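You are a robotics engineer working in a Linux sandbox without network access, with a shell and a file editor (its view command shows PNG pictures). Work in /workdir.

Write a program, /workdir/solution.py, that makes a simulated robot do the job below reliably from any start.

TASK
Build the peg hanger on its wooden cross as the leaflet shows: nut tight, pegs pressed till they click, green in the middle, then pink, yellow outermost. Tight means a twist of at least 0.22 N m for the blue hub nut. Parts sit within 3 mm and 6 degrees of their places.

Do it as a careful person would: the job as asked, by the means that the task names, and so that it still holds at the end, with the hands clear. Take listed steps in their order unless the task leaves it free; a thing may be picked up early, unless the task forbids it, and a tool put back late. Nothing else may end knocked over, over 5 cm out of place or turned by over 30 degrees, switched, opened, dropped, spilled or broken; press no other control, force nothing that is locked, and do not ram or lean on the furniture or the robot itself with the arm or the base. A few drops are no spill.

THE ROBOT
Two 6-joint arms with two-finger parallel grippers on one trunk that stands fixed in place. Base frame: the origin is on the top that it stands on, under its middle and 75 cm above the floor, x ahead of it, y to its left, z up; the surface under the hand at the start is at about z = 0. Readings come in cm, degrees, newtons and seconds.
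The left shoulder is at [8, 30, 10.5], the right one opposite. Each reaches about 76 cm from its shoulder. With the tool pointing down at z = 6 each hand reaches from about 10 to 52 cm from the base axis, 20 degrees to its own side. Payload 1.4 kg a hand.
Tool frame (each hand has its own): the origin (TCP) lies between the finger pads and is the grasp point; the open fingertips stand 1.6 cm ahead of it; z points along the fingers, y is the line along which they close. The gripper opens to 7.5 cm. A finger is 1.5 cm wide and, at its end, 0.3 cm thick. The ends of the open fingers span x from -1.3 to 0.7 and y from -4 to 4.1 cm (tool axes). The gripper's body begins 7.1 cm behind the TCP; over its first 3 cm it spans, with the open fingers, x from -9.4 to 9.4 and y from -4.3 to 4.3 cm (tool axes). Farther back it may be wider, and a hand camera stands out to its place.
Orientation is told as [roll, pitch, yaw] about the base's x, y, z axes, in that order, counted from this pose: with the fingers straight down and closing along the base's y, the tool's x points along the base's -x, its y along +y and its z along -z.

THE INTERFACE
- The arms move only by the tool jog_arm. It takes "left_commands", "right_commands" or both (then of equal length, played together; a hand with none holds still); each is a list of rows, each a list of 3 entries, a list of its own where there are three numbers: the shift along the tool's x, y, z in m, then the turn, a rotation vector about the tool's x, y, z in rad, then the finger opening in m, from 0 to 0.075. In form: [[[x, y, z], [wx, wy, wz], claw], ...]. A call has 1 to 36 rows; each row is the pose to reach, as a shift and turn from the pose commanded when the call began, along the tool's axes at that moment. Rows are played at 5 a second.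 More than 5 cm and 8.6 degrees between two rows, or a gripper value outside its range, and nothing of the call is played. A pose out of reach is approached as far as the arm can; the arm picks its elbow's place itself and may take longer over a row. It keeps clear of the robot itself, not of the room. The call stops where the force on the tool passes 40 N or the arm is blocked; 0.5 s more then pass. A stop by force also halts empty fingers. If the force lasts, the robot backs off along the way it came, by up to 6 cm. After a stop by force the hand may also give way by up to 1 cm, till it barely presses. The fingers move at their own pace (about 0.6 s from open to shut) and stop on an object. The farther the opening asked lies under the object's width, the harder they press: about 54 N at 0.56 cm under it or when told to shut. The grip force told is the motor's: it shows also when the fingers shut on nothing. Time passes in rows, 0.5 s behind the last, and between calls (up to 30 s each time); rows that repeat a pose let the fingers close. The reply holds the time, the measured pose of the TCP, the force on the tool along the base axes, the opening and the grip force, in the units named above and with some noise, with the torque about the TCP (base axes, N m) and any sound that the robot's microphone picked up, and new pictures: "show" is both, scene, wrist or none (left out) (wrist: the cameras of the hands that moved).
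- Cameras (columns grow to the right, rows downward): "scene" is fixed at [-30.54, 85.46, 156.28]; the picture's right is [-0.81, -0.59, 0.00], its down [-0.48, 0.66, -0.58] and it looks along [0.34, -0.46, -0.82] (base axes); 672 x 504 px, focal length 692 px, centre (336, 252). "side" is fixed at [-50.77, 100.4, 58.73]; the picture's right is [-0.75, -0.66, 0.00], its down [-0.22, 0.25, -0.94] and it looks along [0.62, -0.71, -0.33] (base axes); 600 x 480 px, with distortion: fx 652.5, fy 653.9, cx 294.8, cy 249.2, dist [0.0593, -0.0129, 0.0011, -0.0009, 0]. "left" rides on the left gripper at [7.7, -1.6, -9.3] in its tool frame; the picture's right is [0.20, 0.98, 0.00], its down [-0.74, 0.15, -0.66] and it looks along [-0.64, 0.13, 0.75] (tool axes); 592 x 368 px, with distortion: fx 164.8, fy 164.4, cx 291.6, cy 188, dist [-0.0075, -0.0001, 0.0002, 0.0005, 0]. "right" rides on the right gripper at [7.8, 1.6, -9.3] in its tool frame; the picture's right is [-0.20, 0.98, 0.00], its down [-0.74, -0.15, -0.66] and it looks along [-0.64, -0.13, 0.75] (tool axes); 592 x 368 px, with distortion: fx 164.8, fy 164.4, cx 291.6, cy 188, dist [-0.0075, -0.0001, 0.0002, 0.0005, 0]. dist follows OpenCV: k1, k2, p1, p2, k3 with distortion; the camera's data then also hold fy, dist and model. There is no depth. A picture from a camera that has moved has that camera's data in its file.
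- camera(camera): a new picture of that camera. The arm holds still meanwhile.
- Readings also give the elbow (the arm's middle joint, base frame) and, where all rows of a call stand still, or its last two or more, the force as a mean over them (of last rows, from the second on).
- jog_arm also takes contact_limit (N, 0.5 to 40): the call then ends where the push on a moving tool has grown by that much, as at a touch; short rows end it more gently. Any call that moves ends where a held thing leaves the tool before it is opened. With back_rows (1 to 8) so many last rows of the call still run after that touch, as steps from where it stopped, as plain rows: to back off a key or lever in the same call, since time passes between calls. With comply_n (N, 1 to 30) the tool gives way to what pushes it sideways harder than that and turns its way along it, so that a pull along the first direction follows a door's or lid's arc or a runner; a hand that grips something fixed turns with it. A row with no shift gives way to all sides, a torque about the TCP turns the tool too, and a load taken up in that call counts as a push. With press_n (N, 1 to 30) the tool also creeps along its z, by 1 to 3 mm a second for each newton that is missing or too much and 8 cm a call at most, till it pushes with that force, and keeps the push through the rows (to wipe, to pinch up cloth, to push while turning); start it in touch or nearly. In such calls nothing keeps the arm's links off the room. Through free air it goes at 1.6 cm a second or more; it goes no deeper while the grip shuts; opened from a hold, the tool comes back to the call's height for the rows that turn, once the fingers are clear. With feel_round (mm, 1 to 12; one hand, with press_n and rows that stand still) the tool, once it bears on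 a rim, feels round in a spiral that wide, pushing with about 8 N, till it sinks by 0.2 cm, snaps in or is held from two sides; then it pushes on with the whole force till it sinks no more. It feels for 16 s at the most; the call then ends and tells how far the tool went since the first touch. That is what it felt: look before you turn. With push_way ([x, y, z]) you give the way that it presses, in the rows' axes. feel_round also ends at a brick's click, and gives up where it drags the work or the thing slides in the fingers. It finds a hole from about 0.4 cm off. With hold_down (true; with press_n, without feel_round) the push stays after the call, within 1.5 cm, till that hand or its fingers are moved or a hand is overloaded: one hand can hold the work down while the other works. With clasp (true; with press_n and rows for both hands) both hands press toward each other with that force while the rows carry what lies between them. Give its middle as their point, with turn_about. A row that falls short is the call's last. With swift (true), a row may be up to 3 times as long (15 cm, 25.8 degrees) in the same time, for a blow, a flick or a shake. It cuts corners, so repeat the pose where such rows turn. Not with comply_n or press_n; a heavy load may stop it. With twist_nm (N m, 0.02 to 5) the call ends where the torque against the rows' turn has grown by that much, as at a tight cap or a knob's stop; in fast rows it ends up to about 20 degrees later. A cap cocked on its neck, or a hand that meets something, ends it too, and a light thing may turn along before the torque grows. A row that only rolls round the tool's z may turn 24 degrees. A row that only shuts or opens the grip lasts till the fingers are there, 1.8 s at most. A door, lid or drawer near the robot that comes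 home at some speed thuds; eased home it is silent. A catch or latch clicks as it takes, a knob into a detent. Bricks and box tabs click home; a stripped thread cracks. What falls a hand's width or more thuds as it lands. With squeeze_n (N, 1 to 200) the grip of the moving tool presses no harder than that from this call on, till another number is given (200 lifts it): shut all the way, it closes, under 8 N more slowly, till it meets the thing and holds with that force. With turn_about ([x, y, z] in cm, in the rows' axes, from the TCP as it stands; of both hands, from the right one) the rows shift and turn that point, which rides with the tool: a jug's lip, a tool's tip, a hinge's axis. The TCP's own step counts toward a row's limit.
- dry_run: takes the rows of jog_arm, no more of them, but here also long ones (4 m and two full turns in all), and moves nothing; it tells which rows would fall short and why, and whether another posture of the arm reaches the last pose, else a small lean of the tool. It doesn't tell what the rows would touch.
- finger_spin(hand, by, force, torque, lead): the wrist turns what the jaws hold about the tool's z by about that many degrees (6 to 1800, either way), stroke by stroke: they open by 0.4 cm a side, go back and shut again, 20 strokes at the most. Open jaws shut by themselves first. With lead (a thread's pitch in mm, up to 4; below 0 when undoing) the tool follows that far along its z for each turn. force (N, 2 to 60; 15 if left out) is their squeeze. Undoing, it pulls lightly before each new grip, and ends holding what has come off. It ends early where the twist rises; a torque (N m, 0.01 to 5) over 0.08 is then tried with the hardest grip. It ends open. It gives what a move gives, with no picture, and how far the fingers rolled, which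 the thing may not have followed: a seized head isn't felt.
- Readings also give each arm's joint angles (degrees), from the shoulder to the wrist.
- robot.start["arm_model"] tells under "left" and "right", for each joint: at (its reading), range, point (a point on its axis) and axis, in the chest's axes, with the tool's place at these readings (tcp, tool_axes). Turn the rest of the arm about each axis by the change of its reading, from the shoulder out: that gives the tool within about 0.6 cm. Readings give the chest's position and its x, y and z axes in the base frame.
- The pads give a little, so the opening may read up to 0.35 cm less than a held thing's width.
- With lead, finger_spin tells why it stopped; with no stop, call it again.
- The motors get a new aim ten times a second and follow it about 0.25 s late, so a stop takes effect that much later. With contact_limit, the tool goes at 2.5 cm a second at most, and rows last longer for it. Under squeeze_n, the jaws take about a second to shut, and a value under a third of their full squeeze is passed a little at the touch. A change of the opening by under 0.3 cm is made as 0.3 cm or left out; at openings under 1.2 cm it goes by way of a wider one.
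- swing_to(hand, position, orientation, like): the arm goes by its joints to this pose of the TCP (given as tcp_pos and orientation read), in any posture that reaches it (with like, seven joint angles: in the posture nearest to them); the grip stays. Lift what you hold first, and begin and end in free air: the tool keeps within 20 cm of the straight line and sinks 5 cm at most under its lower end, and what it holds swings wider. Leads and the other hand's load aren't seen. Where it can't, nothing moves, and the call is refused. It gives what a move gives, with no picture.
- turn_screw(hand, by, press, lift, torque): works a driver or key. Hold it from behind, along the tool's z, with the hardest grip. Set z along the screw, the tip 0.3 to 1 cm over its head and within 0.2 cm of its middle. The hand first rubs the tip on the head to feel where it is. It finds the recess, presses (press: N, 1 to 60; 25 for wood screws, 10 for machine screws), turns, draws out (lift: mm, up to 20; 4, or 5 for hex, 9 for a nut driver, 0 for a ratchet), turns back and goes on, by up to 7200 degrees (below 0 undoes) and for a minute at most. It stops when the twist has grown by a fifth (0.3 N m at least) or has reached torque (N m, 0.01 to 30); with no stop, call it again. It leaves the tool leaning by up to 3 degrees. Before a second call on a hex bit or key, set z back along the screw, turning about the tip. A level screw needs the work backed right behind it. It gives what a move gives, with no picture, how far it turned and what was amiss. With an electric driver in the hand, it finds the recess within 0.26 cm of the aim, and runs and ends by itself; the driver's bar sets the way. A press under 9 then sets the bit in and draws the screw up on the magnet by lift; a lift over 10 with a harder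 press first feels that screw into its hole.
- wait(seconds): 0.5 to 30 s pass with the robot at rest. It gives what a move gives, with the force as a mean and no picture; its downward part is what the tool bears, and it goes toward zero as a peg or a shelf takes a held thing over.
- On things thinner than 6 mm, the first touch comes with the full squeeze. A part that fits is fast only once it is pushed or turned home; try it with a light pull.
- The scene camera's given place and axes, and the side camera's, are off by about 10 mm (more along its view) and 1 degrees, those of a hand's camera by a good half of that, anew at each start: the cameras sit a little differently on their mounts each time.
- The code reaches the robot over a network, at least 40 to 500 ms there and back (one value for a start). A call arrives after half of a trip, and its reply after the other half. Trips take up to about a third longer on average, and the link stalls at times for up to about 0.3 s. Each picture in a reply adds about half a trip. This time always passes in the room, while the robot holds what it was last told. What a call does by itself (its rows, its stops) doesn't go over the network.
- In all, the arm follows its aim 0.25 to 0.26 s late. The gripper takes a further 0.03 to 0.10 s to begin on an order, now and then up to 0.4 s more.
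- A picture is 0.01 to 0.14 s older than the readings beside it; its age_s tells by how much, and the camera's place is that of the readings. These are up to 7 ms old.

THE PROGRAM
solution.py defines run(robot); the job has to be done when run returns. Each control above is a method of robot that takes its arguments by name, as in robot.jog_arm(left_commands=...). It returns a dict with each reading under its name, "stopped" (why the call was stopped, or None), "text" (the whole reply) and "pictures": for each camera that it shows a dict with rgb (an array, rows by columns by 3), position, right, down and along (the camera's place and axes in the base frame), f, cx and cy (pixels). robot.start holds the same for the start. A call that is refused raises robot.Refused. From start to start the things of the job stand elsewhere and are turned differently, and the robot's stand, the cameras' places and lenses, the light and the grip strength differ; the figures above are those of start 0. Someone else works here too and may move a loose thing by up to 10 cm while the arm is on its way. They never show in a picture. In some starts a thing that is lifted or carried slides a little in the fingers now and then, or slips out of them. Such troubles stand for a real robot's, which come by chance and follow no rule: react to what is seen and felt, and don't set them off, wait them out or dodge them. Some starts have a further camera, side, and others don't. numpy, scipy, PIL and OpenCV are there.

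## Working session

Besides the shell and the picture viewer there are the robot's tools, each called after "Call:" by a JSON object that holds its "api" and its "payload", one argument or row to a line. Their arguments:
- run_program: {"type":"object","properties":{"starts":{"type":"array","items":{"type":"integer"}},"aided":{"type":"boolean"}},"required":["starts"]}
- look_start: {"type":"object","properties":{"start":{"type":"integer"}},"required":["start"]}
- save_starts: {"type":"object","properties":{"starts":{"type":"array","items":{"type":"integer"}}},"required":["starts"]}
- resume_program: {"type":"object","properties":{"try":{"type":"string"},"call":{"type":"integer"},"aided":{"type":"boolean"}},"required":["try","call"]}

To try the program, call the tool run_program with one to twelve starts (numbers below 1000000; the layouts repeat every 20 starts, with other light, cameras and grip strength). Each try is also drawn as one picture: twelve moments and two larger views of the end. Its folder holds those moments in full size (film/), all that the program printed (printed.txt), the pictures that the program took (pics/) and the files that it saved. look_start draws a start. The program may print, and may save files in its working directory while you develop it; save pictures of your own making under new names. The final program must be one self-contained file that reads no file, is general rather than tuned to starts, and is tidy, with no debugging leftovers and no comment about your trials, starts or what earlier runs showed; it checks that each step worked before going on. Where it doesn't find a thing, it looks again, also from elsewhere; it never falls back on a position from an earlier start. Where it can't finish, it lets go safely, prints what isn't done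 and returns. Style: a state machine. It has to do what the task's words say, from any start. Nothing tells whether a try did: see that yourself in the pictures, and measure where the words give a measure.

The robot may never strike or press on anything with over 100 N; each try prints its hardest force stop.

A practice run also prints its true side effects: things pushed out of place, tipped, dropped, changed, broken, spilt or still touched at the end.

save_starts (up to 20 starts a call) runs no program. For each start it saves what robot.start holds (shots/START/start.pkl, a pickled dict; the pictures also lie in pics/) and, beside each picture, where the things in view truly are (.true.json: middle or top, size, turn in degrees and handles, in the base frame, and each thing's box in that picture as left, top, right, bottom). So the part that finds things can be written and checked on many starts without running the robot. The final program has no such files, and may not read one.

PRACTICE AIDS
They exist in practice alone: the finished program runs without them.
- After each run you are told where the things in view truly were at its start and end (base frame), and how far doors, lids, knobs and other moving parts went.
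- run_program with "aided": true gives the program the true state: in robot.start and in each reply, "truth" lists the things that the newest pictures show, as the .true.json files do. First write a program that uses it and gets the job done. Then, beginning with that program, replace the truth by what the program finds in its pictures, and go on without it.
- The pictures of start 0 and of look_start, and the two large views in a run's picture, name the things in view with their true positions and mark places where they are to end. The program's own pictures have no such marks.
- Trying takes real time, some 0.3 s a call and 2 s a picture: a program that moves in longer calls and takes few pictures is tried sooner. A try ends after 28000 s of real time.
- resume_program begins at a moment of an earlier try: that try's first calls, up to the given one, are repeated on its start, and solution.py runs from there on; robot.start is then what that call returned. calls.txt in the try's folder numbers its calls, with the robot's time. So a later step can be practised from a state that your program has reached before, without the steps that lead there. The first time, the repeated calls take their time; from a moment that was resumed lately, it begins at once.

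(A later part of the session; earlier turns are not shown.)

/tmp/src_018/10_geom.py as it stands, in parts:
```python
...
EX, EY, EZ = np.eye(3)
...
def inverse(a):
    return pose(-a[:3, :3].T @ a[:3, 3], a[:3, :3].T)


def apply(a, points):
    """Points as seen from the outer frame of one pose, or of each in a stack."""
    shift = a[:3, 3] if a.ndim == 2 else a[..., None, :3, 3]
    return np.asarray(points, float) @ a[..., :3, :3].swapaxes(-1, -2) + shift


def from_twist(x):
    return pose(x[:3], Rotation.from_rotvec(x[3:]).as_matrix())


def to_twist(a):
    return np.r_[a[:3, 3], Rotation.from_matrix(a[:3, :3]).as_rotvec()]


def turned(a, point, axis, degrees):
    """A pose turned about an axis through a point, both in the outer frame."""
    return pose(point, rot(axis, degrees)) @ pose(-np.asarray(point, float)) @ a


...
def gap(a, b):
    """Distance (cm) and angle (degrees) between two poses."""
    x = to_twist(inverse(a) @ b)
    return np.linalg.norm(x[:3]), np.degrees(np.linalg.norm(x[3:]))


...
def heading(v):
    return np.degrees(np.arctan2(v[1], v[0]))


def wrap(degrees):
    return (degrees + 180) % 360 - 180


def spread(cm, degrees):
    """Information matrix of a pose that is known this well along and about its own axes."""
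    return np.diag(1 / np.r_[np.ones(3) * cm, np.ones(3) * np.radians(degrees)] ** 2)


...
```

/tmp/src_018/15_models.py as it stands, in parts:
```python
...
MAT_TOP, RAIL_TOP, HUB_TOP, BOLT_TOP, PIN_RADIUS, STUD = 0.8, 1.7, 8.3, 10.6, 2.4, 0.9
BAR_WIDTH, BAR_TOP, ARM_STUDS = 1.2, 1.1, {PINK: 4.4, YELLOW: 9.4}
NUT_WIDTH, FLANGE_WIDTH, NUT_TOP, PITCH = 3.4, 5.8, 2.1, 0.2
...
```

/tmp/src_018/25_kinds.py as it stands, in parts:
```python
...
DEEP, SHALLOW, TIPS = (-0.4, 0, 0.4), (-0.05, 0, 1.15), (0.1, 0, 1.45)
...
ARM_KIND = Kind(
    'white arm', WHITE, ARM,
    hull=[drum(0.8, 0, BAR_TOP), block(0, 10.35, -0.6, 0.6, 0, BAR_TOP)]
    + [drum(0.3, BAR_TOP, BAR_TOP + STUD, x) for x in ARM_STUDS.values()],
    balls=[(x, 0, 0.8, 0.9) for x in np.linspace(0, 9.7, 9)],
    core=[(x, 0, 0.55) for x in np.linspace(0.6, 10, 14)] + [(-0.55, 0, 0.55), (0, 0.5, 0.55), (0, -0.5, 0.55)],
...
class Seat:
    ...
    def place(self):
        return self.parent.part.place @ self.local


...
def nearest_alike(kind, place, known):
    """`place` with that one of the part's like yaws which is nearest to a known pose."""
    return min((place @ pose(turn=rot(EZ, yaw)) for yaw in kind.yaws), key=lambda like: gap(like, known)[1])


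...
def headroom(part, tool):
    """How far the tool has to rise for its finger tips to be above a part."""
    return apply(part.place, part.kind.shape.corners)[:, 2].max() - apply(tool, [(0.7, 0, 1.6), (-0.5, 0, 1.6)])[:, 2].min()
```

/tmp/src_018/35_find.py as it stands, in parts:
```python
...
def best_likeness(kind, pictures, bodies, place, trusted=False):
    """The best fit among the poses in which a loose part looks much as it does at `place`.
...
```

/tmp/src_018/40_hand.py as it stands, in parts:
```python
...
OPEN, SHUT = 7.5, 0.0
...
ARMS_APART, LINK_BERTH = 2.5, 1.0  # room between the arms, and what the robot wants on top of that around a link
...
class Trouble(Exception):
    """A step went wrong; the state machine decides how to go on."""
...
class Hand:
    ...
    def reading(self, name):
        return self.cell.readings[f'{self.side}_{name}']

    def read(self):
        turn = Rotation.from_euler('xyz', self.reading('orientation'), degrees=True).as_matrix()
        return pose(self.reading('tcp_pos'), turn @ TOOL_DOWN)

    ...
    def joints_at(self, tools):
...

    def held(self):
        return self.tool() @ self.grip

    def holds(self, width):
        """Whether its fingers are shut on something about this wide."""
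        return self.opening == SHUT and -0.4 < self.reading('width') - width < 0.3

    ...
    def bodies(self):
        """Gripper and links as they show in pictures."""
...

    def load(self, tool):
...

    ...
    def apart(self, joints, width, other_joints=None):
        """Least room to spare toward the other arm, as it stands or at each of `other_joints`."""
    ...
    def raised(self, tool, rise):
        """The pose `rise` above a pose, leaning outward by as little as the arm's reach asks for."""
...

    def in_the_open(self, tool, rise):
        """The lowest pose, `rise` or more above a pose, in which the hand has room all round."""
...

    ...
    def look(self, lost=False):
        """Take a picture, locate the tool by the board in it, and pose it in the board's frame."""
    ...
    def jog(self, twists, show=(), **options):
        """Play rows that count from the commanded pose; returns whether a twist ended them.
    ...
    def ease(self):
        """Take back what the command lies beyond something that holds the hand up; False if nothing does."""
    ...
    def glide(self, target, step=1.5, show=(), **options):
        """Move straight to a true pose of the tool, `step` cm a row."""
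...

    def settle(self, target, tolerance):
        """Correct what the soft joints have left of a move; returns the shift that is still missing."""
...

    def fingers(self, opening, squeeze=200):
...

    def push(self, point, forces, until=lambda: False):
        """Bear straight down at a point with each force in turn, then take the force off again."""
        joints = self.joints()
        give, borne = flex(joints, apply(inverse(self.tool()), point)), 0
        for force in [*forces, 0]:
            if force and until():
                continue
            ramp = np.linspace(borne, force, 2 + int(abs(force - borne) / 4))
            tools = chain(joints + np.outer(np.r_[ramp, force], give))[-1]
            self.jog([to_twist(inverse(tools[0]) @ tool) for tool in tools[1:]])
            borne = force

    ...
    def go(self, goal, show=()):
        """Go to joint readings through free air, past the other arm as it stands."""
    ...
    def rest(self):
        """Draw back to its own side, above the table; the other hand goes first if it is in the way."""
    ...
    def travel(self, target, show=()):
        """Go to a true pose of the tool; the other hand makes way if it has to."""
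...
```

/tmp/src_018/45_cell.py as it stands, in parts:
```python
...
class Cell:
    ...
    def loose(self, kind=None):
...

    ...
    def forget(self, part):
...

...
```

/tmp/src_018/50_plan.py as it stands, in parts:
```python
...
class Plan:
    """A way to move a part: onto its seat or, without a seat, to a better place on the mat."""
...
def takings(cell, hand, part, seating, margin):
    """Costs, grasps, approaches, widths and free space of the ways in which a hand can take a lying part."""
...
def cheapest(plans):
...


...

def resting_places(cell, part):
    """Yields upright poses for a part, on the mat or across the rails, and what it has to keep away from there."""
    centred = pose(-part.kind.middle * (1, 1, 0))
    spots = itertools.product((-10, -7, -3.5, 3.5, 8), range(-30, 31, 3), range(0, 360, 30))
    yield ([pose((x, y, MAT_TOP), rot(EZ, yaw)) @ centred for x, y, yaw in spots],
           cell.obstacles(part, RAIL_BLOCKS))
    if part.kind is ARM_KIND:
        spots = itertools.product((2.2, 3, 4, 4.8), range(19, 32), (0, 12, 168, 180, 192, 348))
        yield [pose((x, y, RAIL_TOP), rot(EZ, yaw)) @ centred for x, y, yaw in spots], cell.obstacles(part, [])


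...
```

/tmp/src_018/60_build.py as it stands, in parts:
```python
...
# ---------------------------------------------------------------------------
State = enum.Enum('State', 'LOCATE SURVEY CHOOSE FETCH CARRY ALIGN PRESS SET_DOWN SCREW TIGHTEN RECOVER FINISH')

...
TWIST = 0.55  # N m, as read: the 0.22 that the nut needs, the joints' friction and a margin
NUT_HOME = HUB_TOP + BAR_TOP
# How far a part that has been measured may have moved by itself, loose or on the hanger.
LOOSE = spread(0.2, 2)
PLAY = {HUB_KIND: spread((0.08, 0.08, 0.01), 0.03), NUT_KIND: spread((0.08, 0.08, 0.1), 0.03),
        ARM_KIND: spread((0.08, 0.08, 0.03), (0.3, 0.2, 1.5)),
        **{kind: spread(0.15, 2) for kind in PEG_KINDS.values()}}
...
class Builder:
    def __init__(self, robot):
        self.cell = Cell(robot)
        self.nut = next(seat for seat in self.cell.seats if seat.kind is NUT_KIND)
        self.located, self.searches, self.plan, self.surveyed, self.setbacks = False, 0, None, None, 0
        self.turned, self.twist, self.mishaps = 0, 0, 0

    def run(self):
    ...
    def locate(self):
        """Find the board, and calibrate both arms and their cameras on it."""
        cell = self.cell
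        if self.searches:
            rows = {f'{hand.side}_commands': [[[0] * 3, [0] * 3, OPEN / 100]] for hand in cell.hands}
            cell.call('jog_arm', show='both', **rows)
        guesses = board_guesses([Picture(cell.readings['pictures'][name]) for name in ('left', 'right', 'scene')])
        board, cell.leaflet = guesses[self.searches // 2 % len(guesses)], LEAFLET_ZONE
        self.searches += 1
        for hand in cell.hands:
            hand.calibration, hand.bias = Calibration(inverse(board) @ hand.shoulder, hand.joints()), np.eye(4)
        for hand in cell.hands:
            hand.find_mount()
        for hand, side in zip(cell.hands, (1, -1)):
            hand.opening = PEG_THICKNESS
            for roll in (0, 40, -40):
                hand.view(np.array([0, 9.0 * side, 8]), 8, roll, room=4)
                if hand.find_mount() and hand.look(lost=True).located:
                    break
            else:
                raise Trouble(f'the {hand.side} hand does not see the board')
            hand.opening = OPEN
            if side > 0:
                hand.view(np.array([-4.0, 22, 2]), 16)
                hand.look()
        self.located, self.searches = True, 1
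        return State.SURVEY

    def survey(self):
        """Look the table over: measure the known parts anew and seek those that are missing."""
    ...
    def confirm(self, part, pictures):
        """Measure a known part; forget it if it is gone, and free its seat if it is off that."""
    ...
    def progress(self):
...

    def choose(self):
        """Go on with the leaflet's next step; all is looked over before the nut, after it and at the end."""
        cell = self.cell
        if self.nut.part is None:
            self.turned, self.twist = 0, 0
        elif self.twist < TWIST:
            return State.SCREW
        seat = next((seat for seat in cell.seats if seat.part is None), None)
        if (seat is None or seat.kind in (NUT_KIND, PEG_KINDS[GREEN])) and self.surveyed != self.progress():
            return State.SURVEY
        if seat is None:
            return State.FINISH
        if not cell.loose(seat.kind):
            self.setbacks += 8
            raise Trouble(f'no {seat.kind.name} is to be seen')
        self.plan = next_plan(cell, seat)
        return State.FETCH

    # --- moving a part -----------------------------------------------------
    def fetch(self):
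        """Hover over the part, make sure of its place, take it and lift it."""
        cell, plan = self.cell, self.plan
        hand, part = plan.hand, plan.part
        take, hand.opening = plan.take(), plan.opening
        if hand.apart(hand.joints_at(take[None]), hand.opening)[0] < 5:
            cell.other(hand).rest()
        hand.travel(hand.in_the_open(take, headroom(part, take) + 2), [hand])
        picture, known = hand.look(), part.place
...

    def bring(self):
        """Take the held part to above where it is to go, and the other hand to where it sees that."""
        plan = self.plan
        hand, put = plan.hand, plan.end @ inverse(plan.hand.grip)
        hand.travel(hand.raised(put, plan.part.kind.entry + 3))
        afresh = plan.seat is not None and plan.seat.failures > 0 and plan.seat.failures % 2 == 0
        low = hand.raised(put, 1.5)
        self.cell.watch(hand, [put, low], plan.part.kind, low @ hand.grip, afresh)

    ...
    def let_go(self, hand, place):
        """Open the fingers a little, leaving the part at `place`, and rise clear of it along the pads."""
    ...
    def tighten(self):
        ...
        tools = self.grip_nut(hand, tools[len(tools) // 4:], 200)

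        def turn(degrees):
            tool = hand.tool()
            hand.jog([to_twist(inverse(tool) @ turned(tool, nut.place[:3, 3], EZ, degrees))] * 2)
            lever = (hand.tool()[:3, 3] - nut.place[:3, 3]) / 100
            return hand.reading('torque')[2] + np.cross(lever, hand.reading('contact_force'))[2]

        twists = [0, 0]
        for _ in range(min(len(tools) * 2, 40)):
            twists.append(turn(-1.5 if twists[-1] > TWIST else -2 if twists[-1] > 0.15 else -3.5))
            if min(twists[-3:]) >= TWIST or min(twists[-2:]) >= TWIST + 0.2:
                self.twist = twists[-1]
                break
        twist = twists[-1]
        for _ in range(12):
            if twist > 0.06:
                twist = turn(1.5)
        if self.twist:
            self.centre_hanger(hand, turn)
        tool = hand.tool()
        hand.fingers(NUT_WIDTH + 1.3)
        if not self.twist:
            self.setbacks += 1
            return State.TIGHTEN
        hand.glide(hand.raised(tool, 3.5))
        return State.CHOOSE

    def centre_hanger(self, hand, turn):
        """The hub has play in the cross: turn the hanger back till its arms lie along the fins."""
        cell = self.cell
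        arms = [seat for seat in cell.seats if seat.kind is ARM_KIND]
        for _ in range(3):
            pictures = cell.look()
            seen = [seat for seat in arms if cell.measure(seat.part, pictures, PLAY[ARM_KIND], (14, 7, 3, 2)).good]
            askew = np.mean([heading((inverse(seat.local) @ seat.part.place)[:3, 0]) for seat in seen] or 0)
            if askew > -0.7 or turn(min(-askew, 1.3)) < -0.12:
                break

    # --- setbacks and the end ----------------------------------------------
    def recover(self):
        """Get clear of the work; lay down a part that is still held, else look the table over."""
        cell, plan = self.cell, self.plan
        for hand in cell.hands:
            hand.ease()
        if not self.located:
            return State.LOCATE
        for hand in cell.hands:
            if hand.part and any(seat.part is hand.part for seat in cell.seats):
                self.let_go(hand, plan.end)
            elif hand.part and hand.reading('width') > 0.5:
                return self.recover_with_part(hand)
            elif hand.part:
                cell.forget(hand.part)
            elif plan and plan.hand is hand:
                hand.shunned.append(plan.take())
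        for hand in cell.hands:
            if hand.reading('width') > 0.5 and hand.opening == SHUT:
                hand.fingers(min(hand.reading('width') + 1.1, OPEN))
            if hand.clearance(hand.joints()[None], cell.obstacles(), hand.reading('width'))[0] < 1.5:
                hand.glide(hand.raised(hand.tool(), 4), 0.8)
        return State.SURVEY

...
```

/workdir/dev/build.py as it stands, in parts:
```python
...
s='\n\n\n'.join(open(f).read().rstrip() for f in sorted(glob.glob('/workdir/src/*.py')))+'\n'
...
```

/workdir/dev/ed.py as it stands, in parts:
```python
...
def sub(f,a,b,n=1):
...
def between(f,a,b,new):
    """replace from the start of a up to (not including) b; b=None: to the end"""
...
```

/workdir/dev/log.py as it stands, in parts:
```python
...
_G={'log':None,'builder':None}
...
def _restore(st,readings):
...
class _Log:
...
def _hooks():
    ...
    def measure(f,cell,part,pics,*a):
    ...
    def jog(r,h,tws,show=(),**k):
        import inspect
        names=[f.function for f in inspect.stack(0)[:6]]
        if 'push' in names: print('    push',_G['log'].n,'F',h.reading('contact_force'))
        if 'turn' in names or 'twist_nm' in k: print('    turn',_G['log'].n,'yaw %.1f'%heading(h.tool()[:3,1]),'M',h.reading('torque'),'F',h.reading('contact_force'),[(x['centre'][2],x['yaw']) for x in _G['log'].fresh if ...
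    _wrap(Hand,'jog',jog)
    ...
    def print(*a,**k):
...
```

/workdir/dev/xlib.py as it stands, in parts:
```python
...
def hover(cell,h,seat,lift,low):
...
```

View /workdir/start0/pics/000_scene.png

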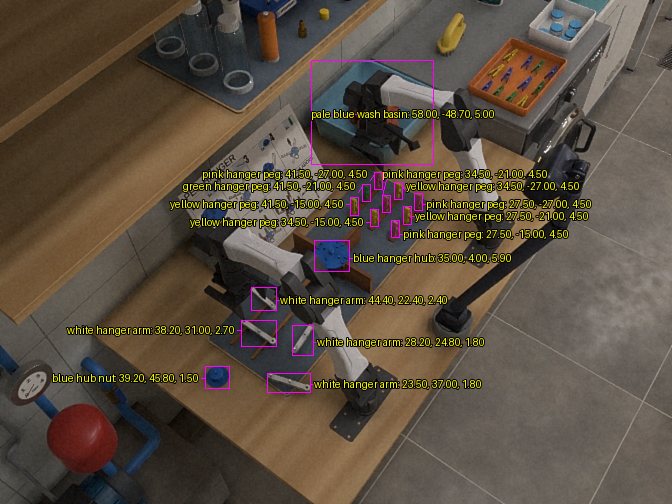

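```bash
cd /workdir; cat dev/build.py; cat dev/x4.py | head -30; grep -n "^TIGHTEN\|^SURVEY\|^FETCH.*green" runs/018_start95/trace.txt runs/018_start91/trace.txt | cut -c1-120; head -3 runs/018_start95/calls.txt | cut -c1-200; sed -n 1,80p src/30_vision.py | head -0; grep -n "^def \|^class \|    def " src/30_vision.py src/35_find.py
```

```text
"""build.py [final | EXP...]: src (+ log + experiment) -> solution.py"""
import sys,glob
s='\n\n\n'.join(open(f).read().rstrip() for f in sorted(glob.glob('/workdir/src/*.py')))+'\n'
if sys.argv[1:]!=['final']:
    s+=open('/workdir/dev/log.py').read()+''.join(open(a).read() for a in sys.argv[1:])
open('/workdir/solution.py','w').write(s); compile(s,'solution.py','exec'); print(len(s.split('\n')),'lines')

def experiment(b):
    import builtins
    cell=b.cell; R=_G['log']._r; rng=np.random.default_rng(0); out=[]
    for h in cell.hands: h.calibration=Calibration(h.shoulder,h.joints())
    h,o=cell.hands
    def rows(h,path,w):
        back=inverse(h.read()); tw=[to_twist(back@h.shoulder@T) for T in chain(path)[-1]]
        return [[(x[:3]/100).tolist(),x[3:].tolist(),w] for x in tw]
    def move(h,q):
        h.opening=1.3; h.play(through([h.joints(),q])); h.play(np.array([q,q]))
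    move(h,np.array([20,-10,85,80,0,0.])); move(o,np.array([-20,-10,85,80,0,0.])); move(o,np.array([20,-10,85,80,0,0.]))
    for k in range(16):
        while True:
            q=rng.uniform((25,-30,30,40,-40,-100),(70,40,110,85,40,100)); T=o.shoulder@chain(q)[-1]
            line=through([o.joints(),q])
            if 21<T[2,3]<27 and T[2,2]<-0.7 and T[0,3]<38 and -14<T[1,3]<10 and (o.shoulder@chain(line)[-1])[:,2,3].min()>18 and o.apart(line,1.3).min()>1 and o.balls(line,1.3)[0][...,0].max()<50 and o.balls(line,1.3)[0][:,:-12,0].min()>11: break
        move(o,q); n=0
        while n<50:
            q=rng.uniform((-75,-40,30,40,-40,-100),(-15,40,130,85,40,100)); T=h.shoulder@chain(q)[-1]
            if not(9<T[2,3]<30 and T[2,2]<-0.6): continue
            a=q+np.array([rng.uniform(15,35),0,0,0,0,0]); line=np.linspace(a,q,28); dd=h.apart(line,1.3)
            if dd[0]<4 or dd[-1]>-4: continue
            path=np.vstack([np.linspace(h.joints(),a,9)[1:-1],line])
            try: r=R.dry_run(left_commands=rows(h,path,0.013))
            except R.Refused as e: continue
            out.append((path,o.joints(),r['text'].split('\n')[0])); n+=1
        _pk.dump((out,h.shoulder,o.shoulder),open('guard.pkl','wb'))
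runs/018_start95/trace.txt:2:SURVEY n=3 t=11 cpu=7 
runs/018_start95/trace.txt:70:SURVEY n=89 t=207 cpu=62 
runs/018_start95/trace.txt:82:SURVEY n=108 t=262 cpu=73 
runs/018_start95/trace.txt:104:SURVEY n=143 t=337 cpu=84 
runs/018_start95/trace.txt:115:SURVEY n=150 t=364 cpu=87 
runs/018_start95/trace.txt:172:TIGHTEN n=246 t=608 cpu=104 
runs/018_start95/trace.txt:186:SURVEY n=264 t=629 cpu=106 
runs/018_start95/trace.txt:194:FETCH n=268 t=641 cpu=109 right green peg cost 1.8 seat grasp [ 0.49 -0.    4.07] lean 16
runs/018_start95/trace.txt:334:SURVEY n=475 t=1042 cpu=166 
runs/018_start91/trace.txt:2:SURVEY n=3 t=10 cpu=6 
runs/018_start91/trace.txt:81:SURVEY n=116 t=247 cpu=68 
runs/018_start91/trace.txt:149:TIGHTEN n=229 t=492 cpu=83 
runs/018_start91/trace.txt:172:SURVEY n=257 t=523 cpu=86 
runs/018_start91/trace.txt:180:FETCH n=262 t=542 cpu=89 right green peg cost 2.4 seat grasp [ 0.54 -0.    3.97] lean 28/
runs/018_start91/trace.txt:321:SURVEY n=471 t=942 cpu=148 
1 5.3 s jog_arm
2 8.6 s jog_arm
3 10.9 s jog_arm
src/30_vision.py:15:def tint(rgb):
src/30_vision.py:21:def sample(image, pixels):
src/30_vision.py:27:def trace(bodies, origin, rays):
src/30_vision.py:38:class Picture:
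src/30_vision.py:41:    def __init__(self, data, balance=None):
src/30_vision.py:57:    def project(self, seen):
src/30_vision.py:61:    def pixels(self, points):
src/30_vision.py:64:    def rays(self, pixels):
src/30_vision.py:68:    def inside(self, pixels, margin=0):
src/30_vision.py:71:    def on_level(self, pixels, height):
src/30_vision.py:76:    def chances(self, rgb):
src/30_vision.py:83:    def chance_map(self, step=1):
src/30_vision.py:88:    def render(self, bodies, pixels):
src/30_vision.py:91:    def marks(self, bodies, step):
src/30_vision.py:98:    def rebalance(self, bodies):
src/30_vision.py:106:    def outline(self, bodies, index, spacing):
src/30_vision.py:135:    def sharpness(self, bodies):
src/30_vision.py:142:    def misses(self, frame, x, points, pixels, normals):
src/30_vision.py:151:    def match(self, bodies, index, reach, spacing=4):
src/30_vision.py:181:class Fit:
src/30_vision.py:188:    def __init__(self, views, group, place, info, frame=None, reaches=(8, 4, 2.5), traced=1,
src/35_find.py:4:def board_guesses(pictures, count=4):
src/35_find.py:36:def colour_search(picture, others, place, info, seed):
src/35_find.py:65:class Evidence:
src/35_find.py:69:    def __init__(self, picture, bodies, colour):
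src/35_find.py:82:    def seeds(self):
src/35_find.py:89:    def vote(self, points, worth):
src/35_find.py:98:    def strike(self, points, radius):
src/35_find.py:108:def part_guess(kind, evidence, random):
src/35_find.py:133:def fit_part(kind, pictures, bodies, place, info, frame=None, reaches=(8, 4, 2.5), start=None):
src/35_find.py:139:def settled(kind, place, bodies):
src/35_find.py:156:def levelled(kind, place):
src/35_find.py:163:def best_likeness(kind, pictures, bodies, place, trusted=False):
src/35_find.py:168:    def fit(start, rests):
src/35_find.py:179:def find_parts(kind, count, pictures, bodies):
```

```bash
cd /workdir; head -20 dev/x3.py | cut -c1-220; head -12 dev/x2.py | cut -c1-220; cat dev/ed.py; sed -n 181,215p src/30_vision.py; sed -n 133,138p src/35_find.py;  sed -n 163,178p src/35_find.py; python dev/t16.py 18 95 267 268 | cut -c1-200
```

```text
def experiment(b):
    import builtins
    cell=b.cell; R=_G['log']._r; h=cell.hands[0]; rng=np.random.default_rng(0); out=[]
    h.calibration=Calibration(np.eye(4),h.joints())
    def rows(path):
        back=inverse(h.read()); tw=[to_twist(back@h.shoulder@T) for T in chain(path)[-1]]
        return [[(x[:3]/100).tolist(),x[3:].tolist(),0.03] for x in tw]
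    q0=np.array([0,-5,115,70,0,0.]); q=h.joints()
    R.jog_arm(left_commands=rows(np.linspace(q,q0,20))) ; cell.call('jog_arm',left_commands=[[[0,0,0],[0,0,0],0.03]])
    def d(q):
        c,r=h.balls(q,3.0); own=np.concatenate([c[:,-12:-8],np.tile(-np.outer((0,4,8),EZ),(len(q),1,1))],1)
        return (np.linalg.norm(c[:,:-16,None]-own[:,None],axis=3)-5.2-r[:-16,None]).min((1,2))
    k=0
    while len(out)<700:
        q=rng.uniform((-80,-45,115,40,-45,-110),(80,10,158,85,45,110)); T=chain(q)[-1]
        if T[2,3]<-10 or T[2,2]>-0.6: continue
        a=q+(0,0,-1,0,0,0)*np.array(rng.uniform(15,30))+np.array([0,1,0,0,0,0])*rng.uniform(0,20)
        line=np.linspace(a,q,26); dd=d(line)
        if dd[0]<3 or dd[-1]>0.5: continue


def experiment(b):
    hub=_G['log'].hub
    if hub is not None and abs(hub[0]-30)<1 and hub[1]>8: globals()['TWIST']=1.3
    b.run()
import os
def _p(f): return '/workdir/'+f if os.path.exists('/workdir/'+f) else '/workdir/src/'+f
def sub(f,a,b,n=1):
    f=_p(f); s=open(f).read(); assert s.count(a)>=1,(f,a); open(f,'w').write(s.replace(a,b) if n==0 else s.replace(a,b,n))
def between(f,a,b,new):
    """replace from the start of a up to (not including) b; b=None: to the end"""
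    f=_p(f); s=open(f).read(); i=s.index(a); j=len(s) if b is None else s.index(b,i+1); open(f,'w').write(s[:i]+new+s[j:])
class Fit:
    """Pose of a rigid group of bodies that best explains the pictures.

    views: (picture, the other bodies in it). The prior is `place`, known as well as `info`
    says about the axes of `frame`. The first `traced` bodies of the group are matched.
    """

    def __init__(self, views, group, place, info, frame=None, reaches=(8, 4, 2.5), traced=1,
                 spacing=3, start=None):
        frame = place if frame is None else frame
        rest = inverse(frame) @ place
        x = np.zeros(6) if start is None else to_twist(inverse(frame) @ start @ inverse(rest))
        for reach in reaches:
            now, found = frame @ from_twist(x) @ rest, []
            for picture, others in views:
                bodies = [(shape, now @ local) for shape, local in group] + others
                parts = [picture.match(bodies, k, reach, spacing) for k in range(traced)]
                points = np.vstack([apply(rest @ group[k][1], group[k][0].points[part[0]])
                                    for k, part in enumerate(parts)])
                _, pixels, normals, weight = (np.concatenate(column) for column in zip(*parts))
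                found.append((picture, (points, pixels, normals), weight))
            weight = np.concatenate([weight for _, _, weight in found])
            for scale in np.geomspace(max(reach / 2, 0.7), max(reach / 8, 0.45), 5):
                misses = [picture.misses(frame, x, *matched) for picture, matched, _ in found]
                miss, slope = (np.concatenate(column) for column in zip(*misses))
                trust = weight / (1 + (miss / scale) ** 2) ** 1.5 / max(scale, 0.8) ** 2
                self.info = info + slope.T @ (slope * trust[:, None])
                x = x - np.linalg.solve(self.info, slope.T @ (trust * miss) + info @ x)
        self.place = from_twist(to_twist(frame @ from_twist(x) @ rest))
        self.hits = int(((weight > 0.1) & (np.abs(miss) < 1.0)).sum())
        self.count, self.support = len(miss), self.hits / max(len(miss), 1)
        self.precision = self.hits / max((weight > 0.1).sum(), 1)
        self.score = ((weight > 0.1) * np.exp(-(miss / 2) ** 2)).sum() / (self.count + 15)
        self.good = self.support > 0.5 and self.hits > 15
        self.absent = self.support < 0.3 and self.count > 30
def fit_part(kind, pictures, bodies, place, info, frame=None, reaches=(8, 4, 2.5), start=None):
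    """Fit one part, among other bodies, to pictures that are posed in the board's frame."""
    return Fit([(picture, bodies + picture.hands) for picture in pictures], [(kind.shape, pose())],
               place, info, frame, reaches, spacing=2, start=start)


def best_likeness(kind, pictures, bodies, place, trusted=False):
    """The best fit among the poses in which a loose part looks much as it does at `place`.

    Poses at rest are preferred. A `trusted` place is preferred too, and its height is kept.
    """
    def fit(start, rests):
        info = spread((0.5, 0.5, 0.05), (1, 1, 6)) if rests or trusted else spread(0.5, 6)
        new = fit_part(kind, pictures, bodies, start, info, pose(apply(start, kind.middle)), (4, 2) if rests else (5, 2.5))
        same = trusted and gap(nearest_alike(kind, new.place, place), place)[1] < 25
        return new.score + 0.03 * (rests + same) + 0.05 * min(new.place[2, 2], 0) + 0.3 * kind.restfulness(new.place), new

    fits = sorted((fit(levelled(kind, place @ like), False) for like in kind.likes), key=lambda pair: -pair[0])
    fits += [fit(settled(kind, new.place, bodies), True) for _, new in fits[:4]]
    return max(fits, key=lambda pair: pair[0])[1]


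267 {'show': 'wrist', 'left_commands': 7} 637.6
     left [32.17, 1.22, 18.48] [47.9, 23.0, 0.0, 62.4, 78.0, 89.6, -2.7] [-47.9  23.1  62.3  78.1  -0.3   2.7] F [0.2, 0.1, -1.1] 7.49
268 {'show': 'wrist', 'left_commands': 13} 641.0
     left [38.16, 1.24, 24.87] [48.8, 14.1, 0.0, 66.8, 67.8, 93.7, -71.5] [-48.8  14.2  66.7  67.9   3.6  71.5] F [0.8, -0.8, 0.5] 7.49
```

```bash
cd /workdir; cat > /tmp/e.py <<'E'
exec(open('/workdir/dev/ed.py').read())
B='60_build.py'
sub(B,"State = enum.Enum('State', 'LOCATE SURVEY CHOOSE FETCH CARRY ALIGN PRESS SET_DOWN SCREW TIGHTEN RECOVER FINISH')",
"State = enum.Enum('State', 'LOCATE SURVEY CHOOSE FETCH CARRY ALIGN PRESS SET_DOWN '\n                           'SCREW TIGHTEN STRAIGHTEN RECOVER FINISH')")
sub(B,"NUT_HOME = HUB_TOP + BAR_TOP\n","NUT_HOME = HUB_TOP + BAR_TOP\nHUB_PLAY = 3.8  # degrees by which an arm swings either way till the hub meets the cross\n")
sub(B,"        self.turned, self.twist, self.mishaps = 0, 0, 0\n","        self.turned, self.twist, self.askew, self.mishaps = 0, 0, [], 0\n")
sub(B,"""        if seat is None:
            return State.FINISH
""","""        if self.askew:
            return State.STRAIGHTEN
        if seat is None:
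            return State.FINISH
""")
between(B,"    def fetch(self):","    def bring(self):",'''    def hover(self):
        """Take the open hand to above the plan's part; returns its picture from there."""
        plan, hand, take = self.plan, self.plan.hand, self.plan.take()
        hand.opening = plan.opening
        if hand.apart(hand.joints_at(take[None]), hand.opening)[0] < 5:
            self.cell.other(hand).rest()
        hand.travel(hand.in_the_open(take, headroom(plan.part, take) + 2), [hand])
        return hand.look()

    def take_hold(self):
        """Come down over the plan's part, measure it between the fingers and shut them."""
        plan, hand, part = self.plan, self.plan.hand, self.plan.part
        take = plan.take()
        hand.glide(hand.raised(take, headroom(part, take) + 1), 1.2)
        if np.hypot(*hand.settle(hand.raised(take, headroom(part, take) + 0.8), 0.3)[:2]) > 0.5:
            raise Trouble(f'the fingers do not get over the {part.kind.name}')
        hand.glide(take, 0.6, [hand])
        if self.cell.measure(part, [hand.look()], spread(0.12, 1.2)).absent:
            raise Trouble(f'the {part.kind.name} is not between the fingers')
        if np.linalg.norm(hand.settle(plan.take(), 0.17)) > 0.5:
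            raise Trouble(f'the fingers do not get down to the {part.kind.name}')
        slide = to_twist(inverse(hand.tool()) @ plan.take())
        hand.fingers(SHUT)
        if not hand.holds(plan.width):
            raise Trouble(f'the fingers did not shut squarely on the {part.kind.name}')
        hand.part, hand.grip = part, from_twist(slide * (1, 0, 1, 0, 1, 0)) @ inverse(plan.grasp)

    def fetch(self):
        """Make sure of the part's place and of its neighbours, take it and lift it."""
        cell, plan = self.cell, self.plan
        hand, part = plan.hand, plan.part
        picture, known = self.hover(), part.place
        fit = best_likeness(part.kind, [picture], cell.bodies(part), known, trusted=True)
        if fit.support < 0.55 or fit.hits < 25:
            cell.forget(part)
            raise Trouble(f'the {part.kind.name} is no longer where it was')
        part.place = nearest_alike(part.kind, fit.place, known)
        if max(np.divide(gap(part.place, known), (0.6, 8))) > 1:
            self.setbacks += 0.5
            return State.CHOOSE
        for other in cell.loose():
            if other is not part and gap(other.place, known)[0] < 14:
                self.confirm(other, [picture])
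                if other not in cell.parts:
                    raise Trouble(f'a {other.kind.name} nearby has moved')
        self.take_hold()
        self.mishaps = 0
        hand.glide(hand.raised(plan.take(), 1.6), 0.6)
        hand.glide(hand.raised(plan.take(), 3.5))
        return State.CARRY if plan.seat else State.SET_DOWN

''')
between(B,"        def turn(degrees):","    # --- setbacks and the end",'''        twists = [0, 0]
        for _ in range(min(len(tools) * 2, 40)):
            twists.append(hand.turn(nut.place[:3, 3], -1.5 if twists[-1] > TWIST else -2 if twists[-1] > 0.15 else -3.5))
            if min(twists[-3:]) >= TWIST or min(twists[-2:]) >= TWIST + 0.2:
                self.twist, self.askew = twists[-1], [seat for seat in self.cell.seats if seat.kind is ARM_KIND]
                break
        twist = twists[-1]
        for _ in range(12):
            if twist > 0.06:
                twist = hand.turn(nut.place[:3, 3], 1.5)
        tool = hand.tool()
        hand.fingers(NUT_WIDTH + 1.3)
        if not self.twist:
            self.setbacks += 1
            return State.TIGHTEN
        hand.glide(hand.raised(tool, 3.5))
        return State.CHOOSE

    def straighten(self):
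        """Square an arm that the nut has clamped askew: swing it as far as the hub goes each way, and back."""
        seat = self.askew.pop(0)
        self.plan = plan = outer_pinch(self.cell, seat)
        self.cell.measure(seat.part, [self.hover()], PLAY[ARM_KIND])
        self.take_hold()
        for bearing in (HUB_PLAY, -HUB_PLAY, 0):
            self.swing(seat, bearing)
        self.let_go(plan.hand, plan.hand.held())
        self.follow_hanger(self.cell.look())
        return State.CHOOSE

    def swing(self, seat, bearing):
        """Turn the hanger by the held part till this arm is that many degrees off its fin."""
        hand = self.plan.hand
        for _ in range(8):
            miss = wrap(bearing + heading(seat.local[:3, 0]) - heading(apply(hand.tool(), SHALLOW)))
            if abs(miss) < 0.3:
                return
            twist = hand.turn(np.zeros(3), np.clip(miss, -3, 3), [hand])
            hand.look()
            print('    swing %.1f miss %.1f twist %.2f'%(bearing,miss,twist),_G['log'].n,[(x['name'][-3:],x['centre'][:2],x['yaw']) for x in _G['log'].fresh if 'hub' in x['name'] or 'board' in x['name'] or 'hanger arm' in x['name']])
            if twist * np.sign(miss) < -0.7:
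                return

    def follow_hanger(self, pictures):
        """Measure the arms anew after the hanger has been turned."""
        for seat in self.cell.seats[:4]:
            self.cell.measure(seat.part, pictures, PLAY[ARM_KIND], (14, 7, 3, 2))

''')
sub(B,"""        for hand in cell.hands:
            hand.ease()
        if not self.located:
            return State.LOCATE
""","""        for hand in cell.hands:
            hand.ease()
        if not self.located:
            return State.LOCATE
        for hand in cell.hands:
            if cell.arms_apart > ARMS_APART and not hand.part and not hand.grips():
                with contextlib.suppress(NoWay):
                    hand.go(hand.home)
""")
sub(B,"            if hand.reading('width') > 0.5 and hand.opening == SHUT:\n","            if hand.grips():\n")
H='40_hand.py'
sub(H,"    def holds(self, width):",'''    def grips(self):
        """Whether its fingers are shut on anything."""
        return self.opening == SHUT and self.reading('width') > 0.5

    def holds(self, width):''')
sub(H,"    def push(self, point",'''    def turn(self, point, degrees, show=()):
        """Tell the hand that much farther round an upright axis; returns the twist (N m) on it about that."""
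        tool = self.tool()
        self.jog([to_twist(inverse(tool) @ turned(tool, point, EZ, degrees))] * 2, show)
        lever = (self.tool()[:3, 3] - point) / 100
        return self.reading('torque')[2] + np.cross(lever, self.reading('contact_force'))[2]

    def push(self, point''')
sub('50_plan.py',"def resting_places(",'''def outer_pinch(cell, seat):
    """A plan to take hold of a seated arm far out along its bar."""
    takings.cache_clear()
    plan = cheapest(Plan(cost - grasp[0, 3] + 4 * max(0, 1 - spare) ** 2, hand, seat.part, seat, grasp, approach,
                         width, width + 2.2, seat.part.place) for hand in cell.hands
                    for cost, grasp, approach, width, spare in zip(*takings(cell, hand, seat.part, True, 2.2)))
    if plan is None:
        raise Trouble('no hand can take hold of the arm')
    return plan


def resting_places(''')
sub('dev/log.py',"if 'turn' in names or","if 'tighten' in names and 'turn' in names or")
E
python /tmp/e.py; cat > dev/x5.py <<'E'

def experiment(b):
    import builtins
    L=_G['log']; s=L.start; hit=None
    t,k,n=RESUME[min(RESUME,key=lambda T:abs(T-s['time']))]
    f=open('/workdir/runs/%03d_start%d/log.pkl'%(t,k),'rb')
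    while True:
        name,kw,r=_pk.load(f)
        if name=='state' and kw[0]==n: hit=kw
        if name=='state' and kw[0]>=n: break
    b.cell=cell=_restore(hit[2],s); cell.robot=L; L.hub=np.array([*HUBS[k%20],0])
    for h in cell.hands: h.command=h.read()
    b.nut=cell.seats[4]; b.located=True; b.searches=1; b.plan=None; b.setbacks=0; b.turned=0; b.twist=0.6; b.mishaps=0; b.askew=cell.seats[:4]; b.surveyed=b.progress()
    st=State.CHOOSE
    while st not in STOP: st=getattr(b,st.name.lower())()
    b.survey()
HUBS={0:(35,4),1:(30,9),2:(30,4),3:(35,9),4:(30,-1),5:(35,9),6:(30,-6),7:(35,-1),8:(35,4),9:(30,14),10:(35,4),11:(35,4),12:(35,14),13:(35,14),14:(30,4),15:(30,-6),16:(35,4),17:(35,4),18:(30,-1),19:(35,4)}
RESUME={641:(18,95,268),542:(18,91,262)}
STOP=(State.FETCH,State.FINISH)
Builder.__init__=lambda b,r:None
E
python dev/build.py dev/x5.py
```

```text
2347 lines
```

Call:
{"api": "resume_program", "payload": {
  "try": "018_start95",
  "call": 268,
  "aided": true
}}

```text
start 95: the program ran to its end; ended at 792 s after 95 calls; force stops 0; side effects: none; picture: runs/019_start95/film.png
truly, at the start (base frame, cm): white hanger arm middle [33.2, 12.0, 2.7], turned 0.0 degrees; white hanger arm middle [35.4, 27.6, 1.4], turned -88.0 degrees; white hanger arm middle [20.0, 28.5, 1.8], turned 112.0 degrees; white hanger arm middle [15.4, 14.2, 1.6], turned -122.0 degrees; blue hub nut middle [28.8, 32.1, 1.9], turned 165.0 degrees; green hanger peg middle [36.5, -31.0, 4.5], turned -90.0 degrees; pink hanger peg middle [22.5, -25.0, 4.5], turned -90.0 degrees; pink hanger peg middle [22.5, -37.0, 4.5], turned -90.0 degrees; pink hanger peg middle [29.5, -31.0, 4.5], turned -90.0 degrees; pink hanger peg middle [36.5, -37.0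, 4.5], turned -90.0 degrees; yellow hanger peg middle [22.5, -31.0, 4.5], turned -90.0 degrees; yellow hanger peg middle [29.5, -25.0, 4.5], turned -90.0 degrees; yellow hanger peg middle [29.5, -37.0, 4.5], turned -90.0 degrees; yellow hanger peg middle [36.5, -25.0, 4.5], turned -90.0 degrees; blue hanger hub middle [30.0, -6.0, 5.9], turned -90.0 degrees; peg hanger leaflet middle [56.5, -9.5, 13.3], turned -91.0 degrees
truly, at the end (base frame, cm): white hanger arm middle [37.1, -6.3, 9.3], turned -1.0 degrees; white hanger arm middle [22.9, -6.0, 9.3], turned 179.0 degrees; white hanger arm middle [30.1, 1.1, 9.3], turned 89.0 degrees; white hanger arm middle [29.9, -13.3, 9.3], turned -91.0 degrees; blue hub nut middle [30.0, -6.1, 10.9], turned -113.0 degrees; green hanger peg middle [36.5, -31.0, 4.5], turned -90.0 degrees; pink hanger peg middle [22.5, -25.0, 4.5], turned -90.0 degrees; pink hanger peg middle [22.5, -37.0, 4.5], turned -90.0 degrees; pink hanger peg middle [29.5, -31.0, 4.5], turned -90.0 degrees; pink hanger peg middle [36.5, -37.0, 4.5], turned -90.0 degrees; yellow hanger peg middle [22.5, -31.0, 4.5], turned -90.0 degrees; yellow hanger peg middle [29.5, -25.0, 4.5], turned -90.0 degrees; yellow hanger peg middle [29.5, -37.0, 4.5], turned -90.0 degrees; yellow hanger peg middle [36.5, -25.0, 4.5], turned -90.0 degrees; blue hanger hub middle [30.0, -6.1, 5.9], turned -90.0 degrees; peg hanger board middle [30.0, -6.0, 4.1], turned -90.0 degrees
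END t=792 calls=95 cpu=23 rss=224 setbacks=0.0 {}
```

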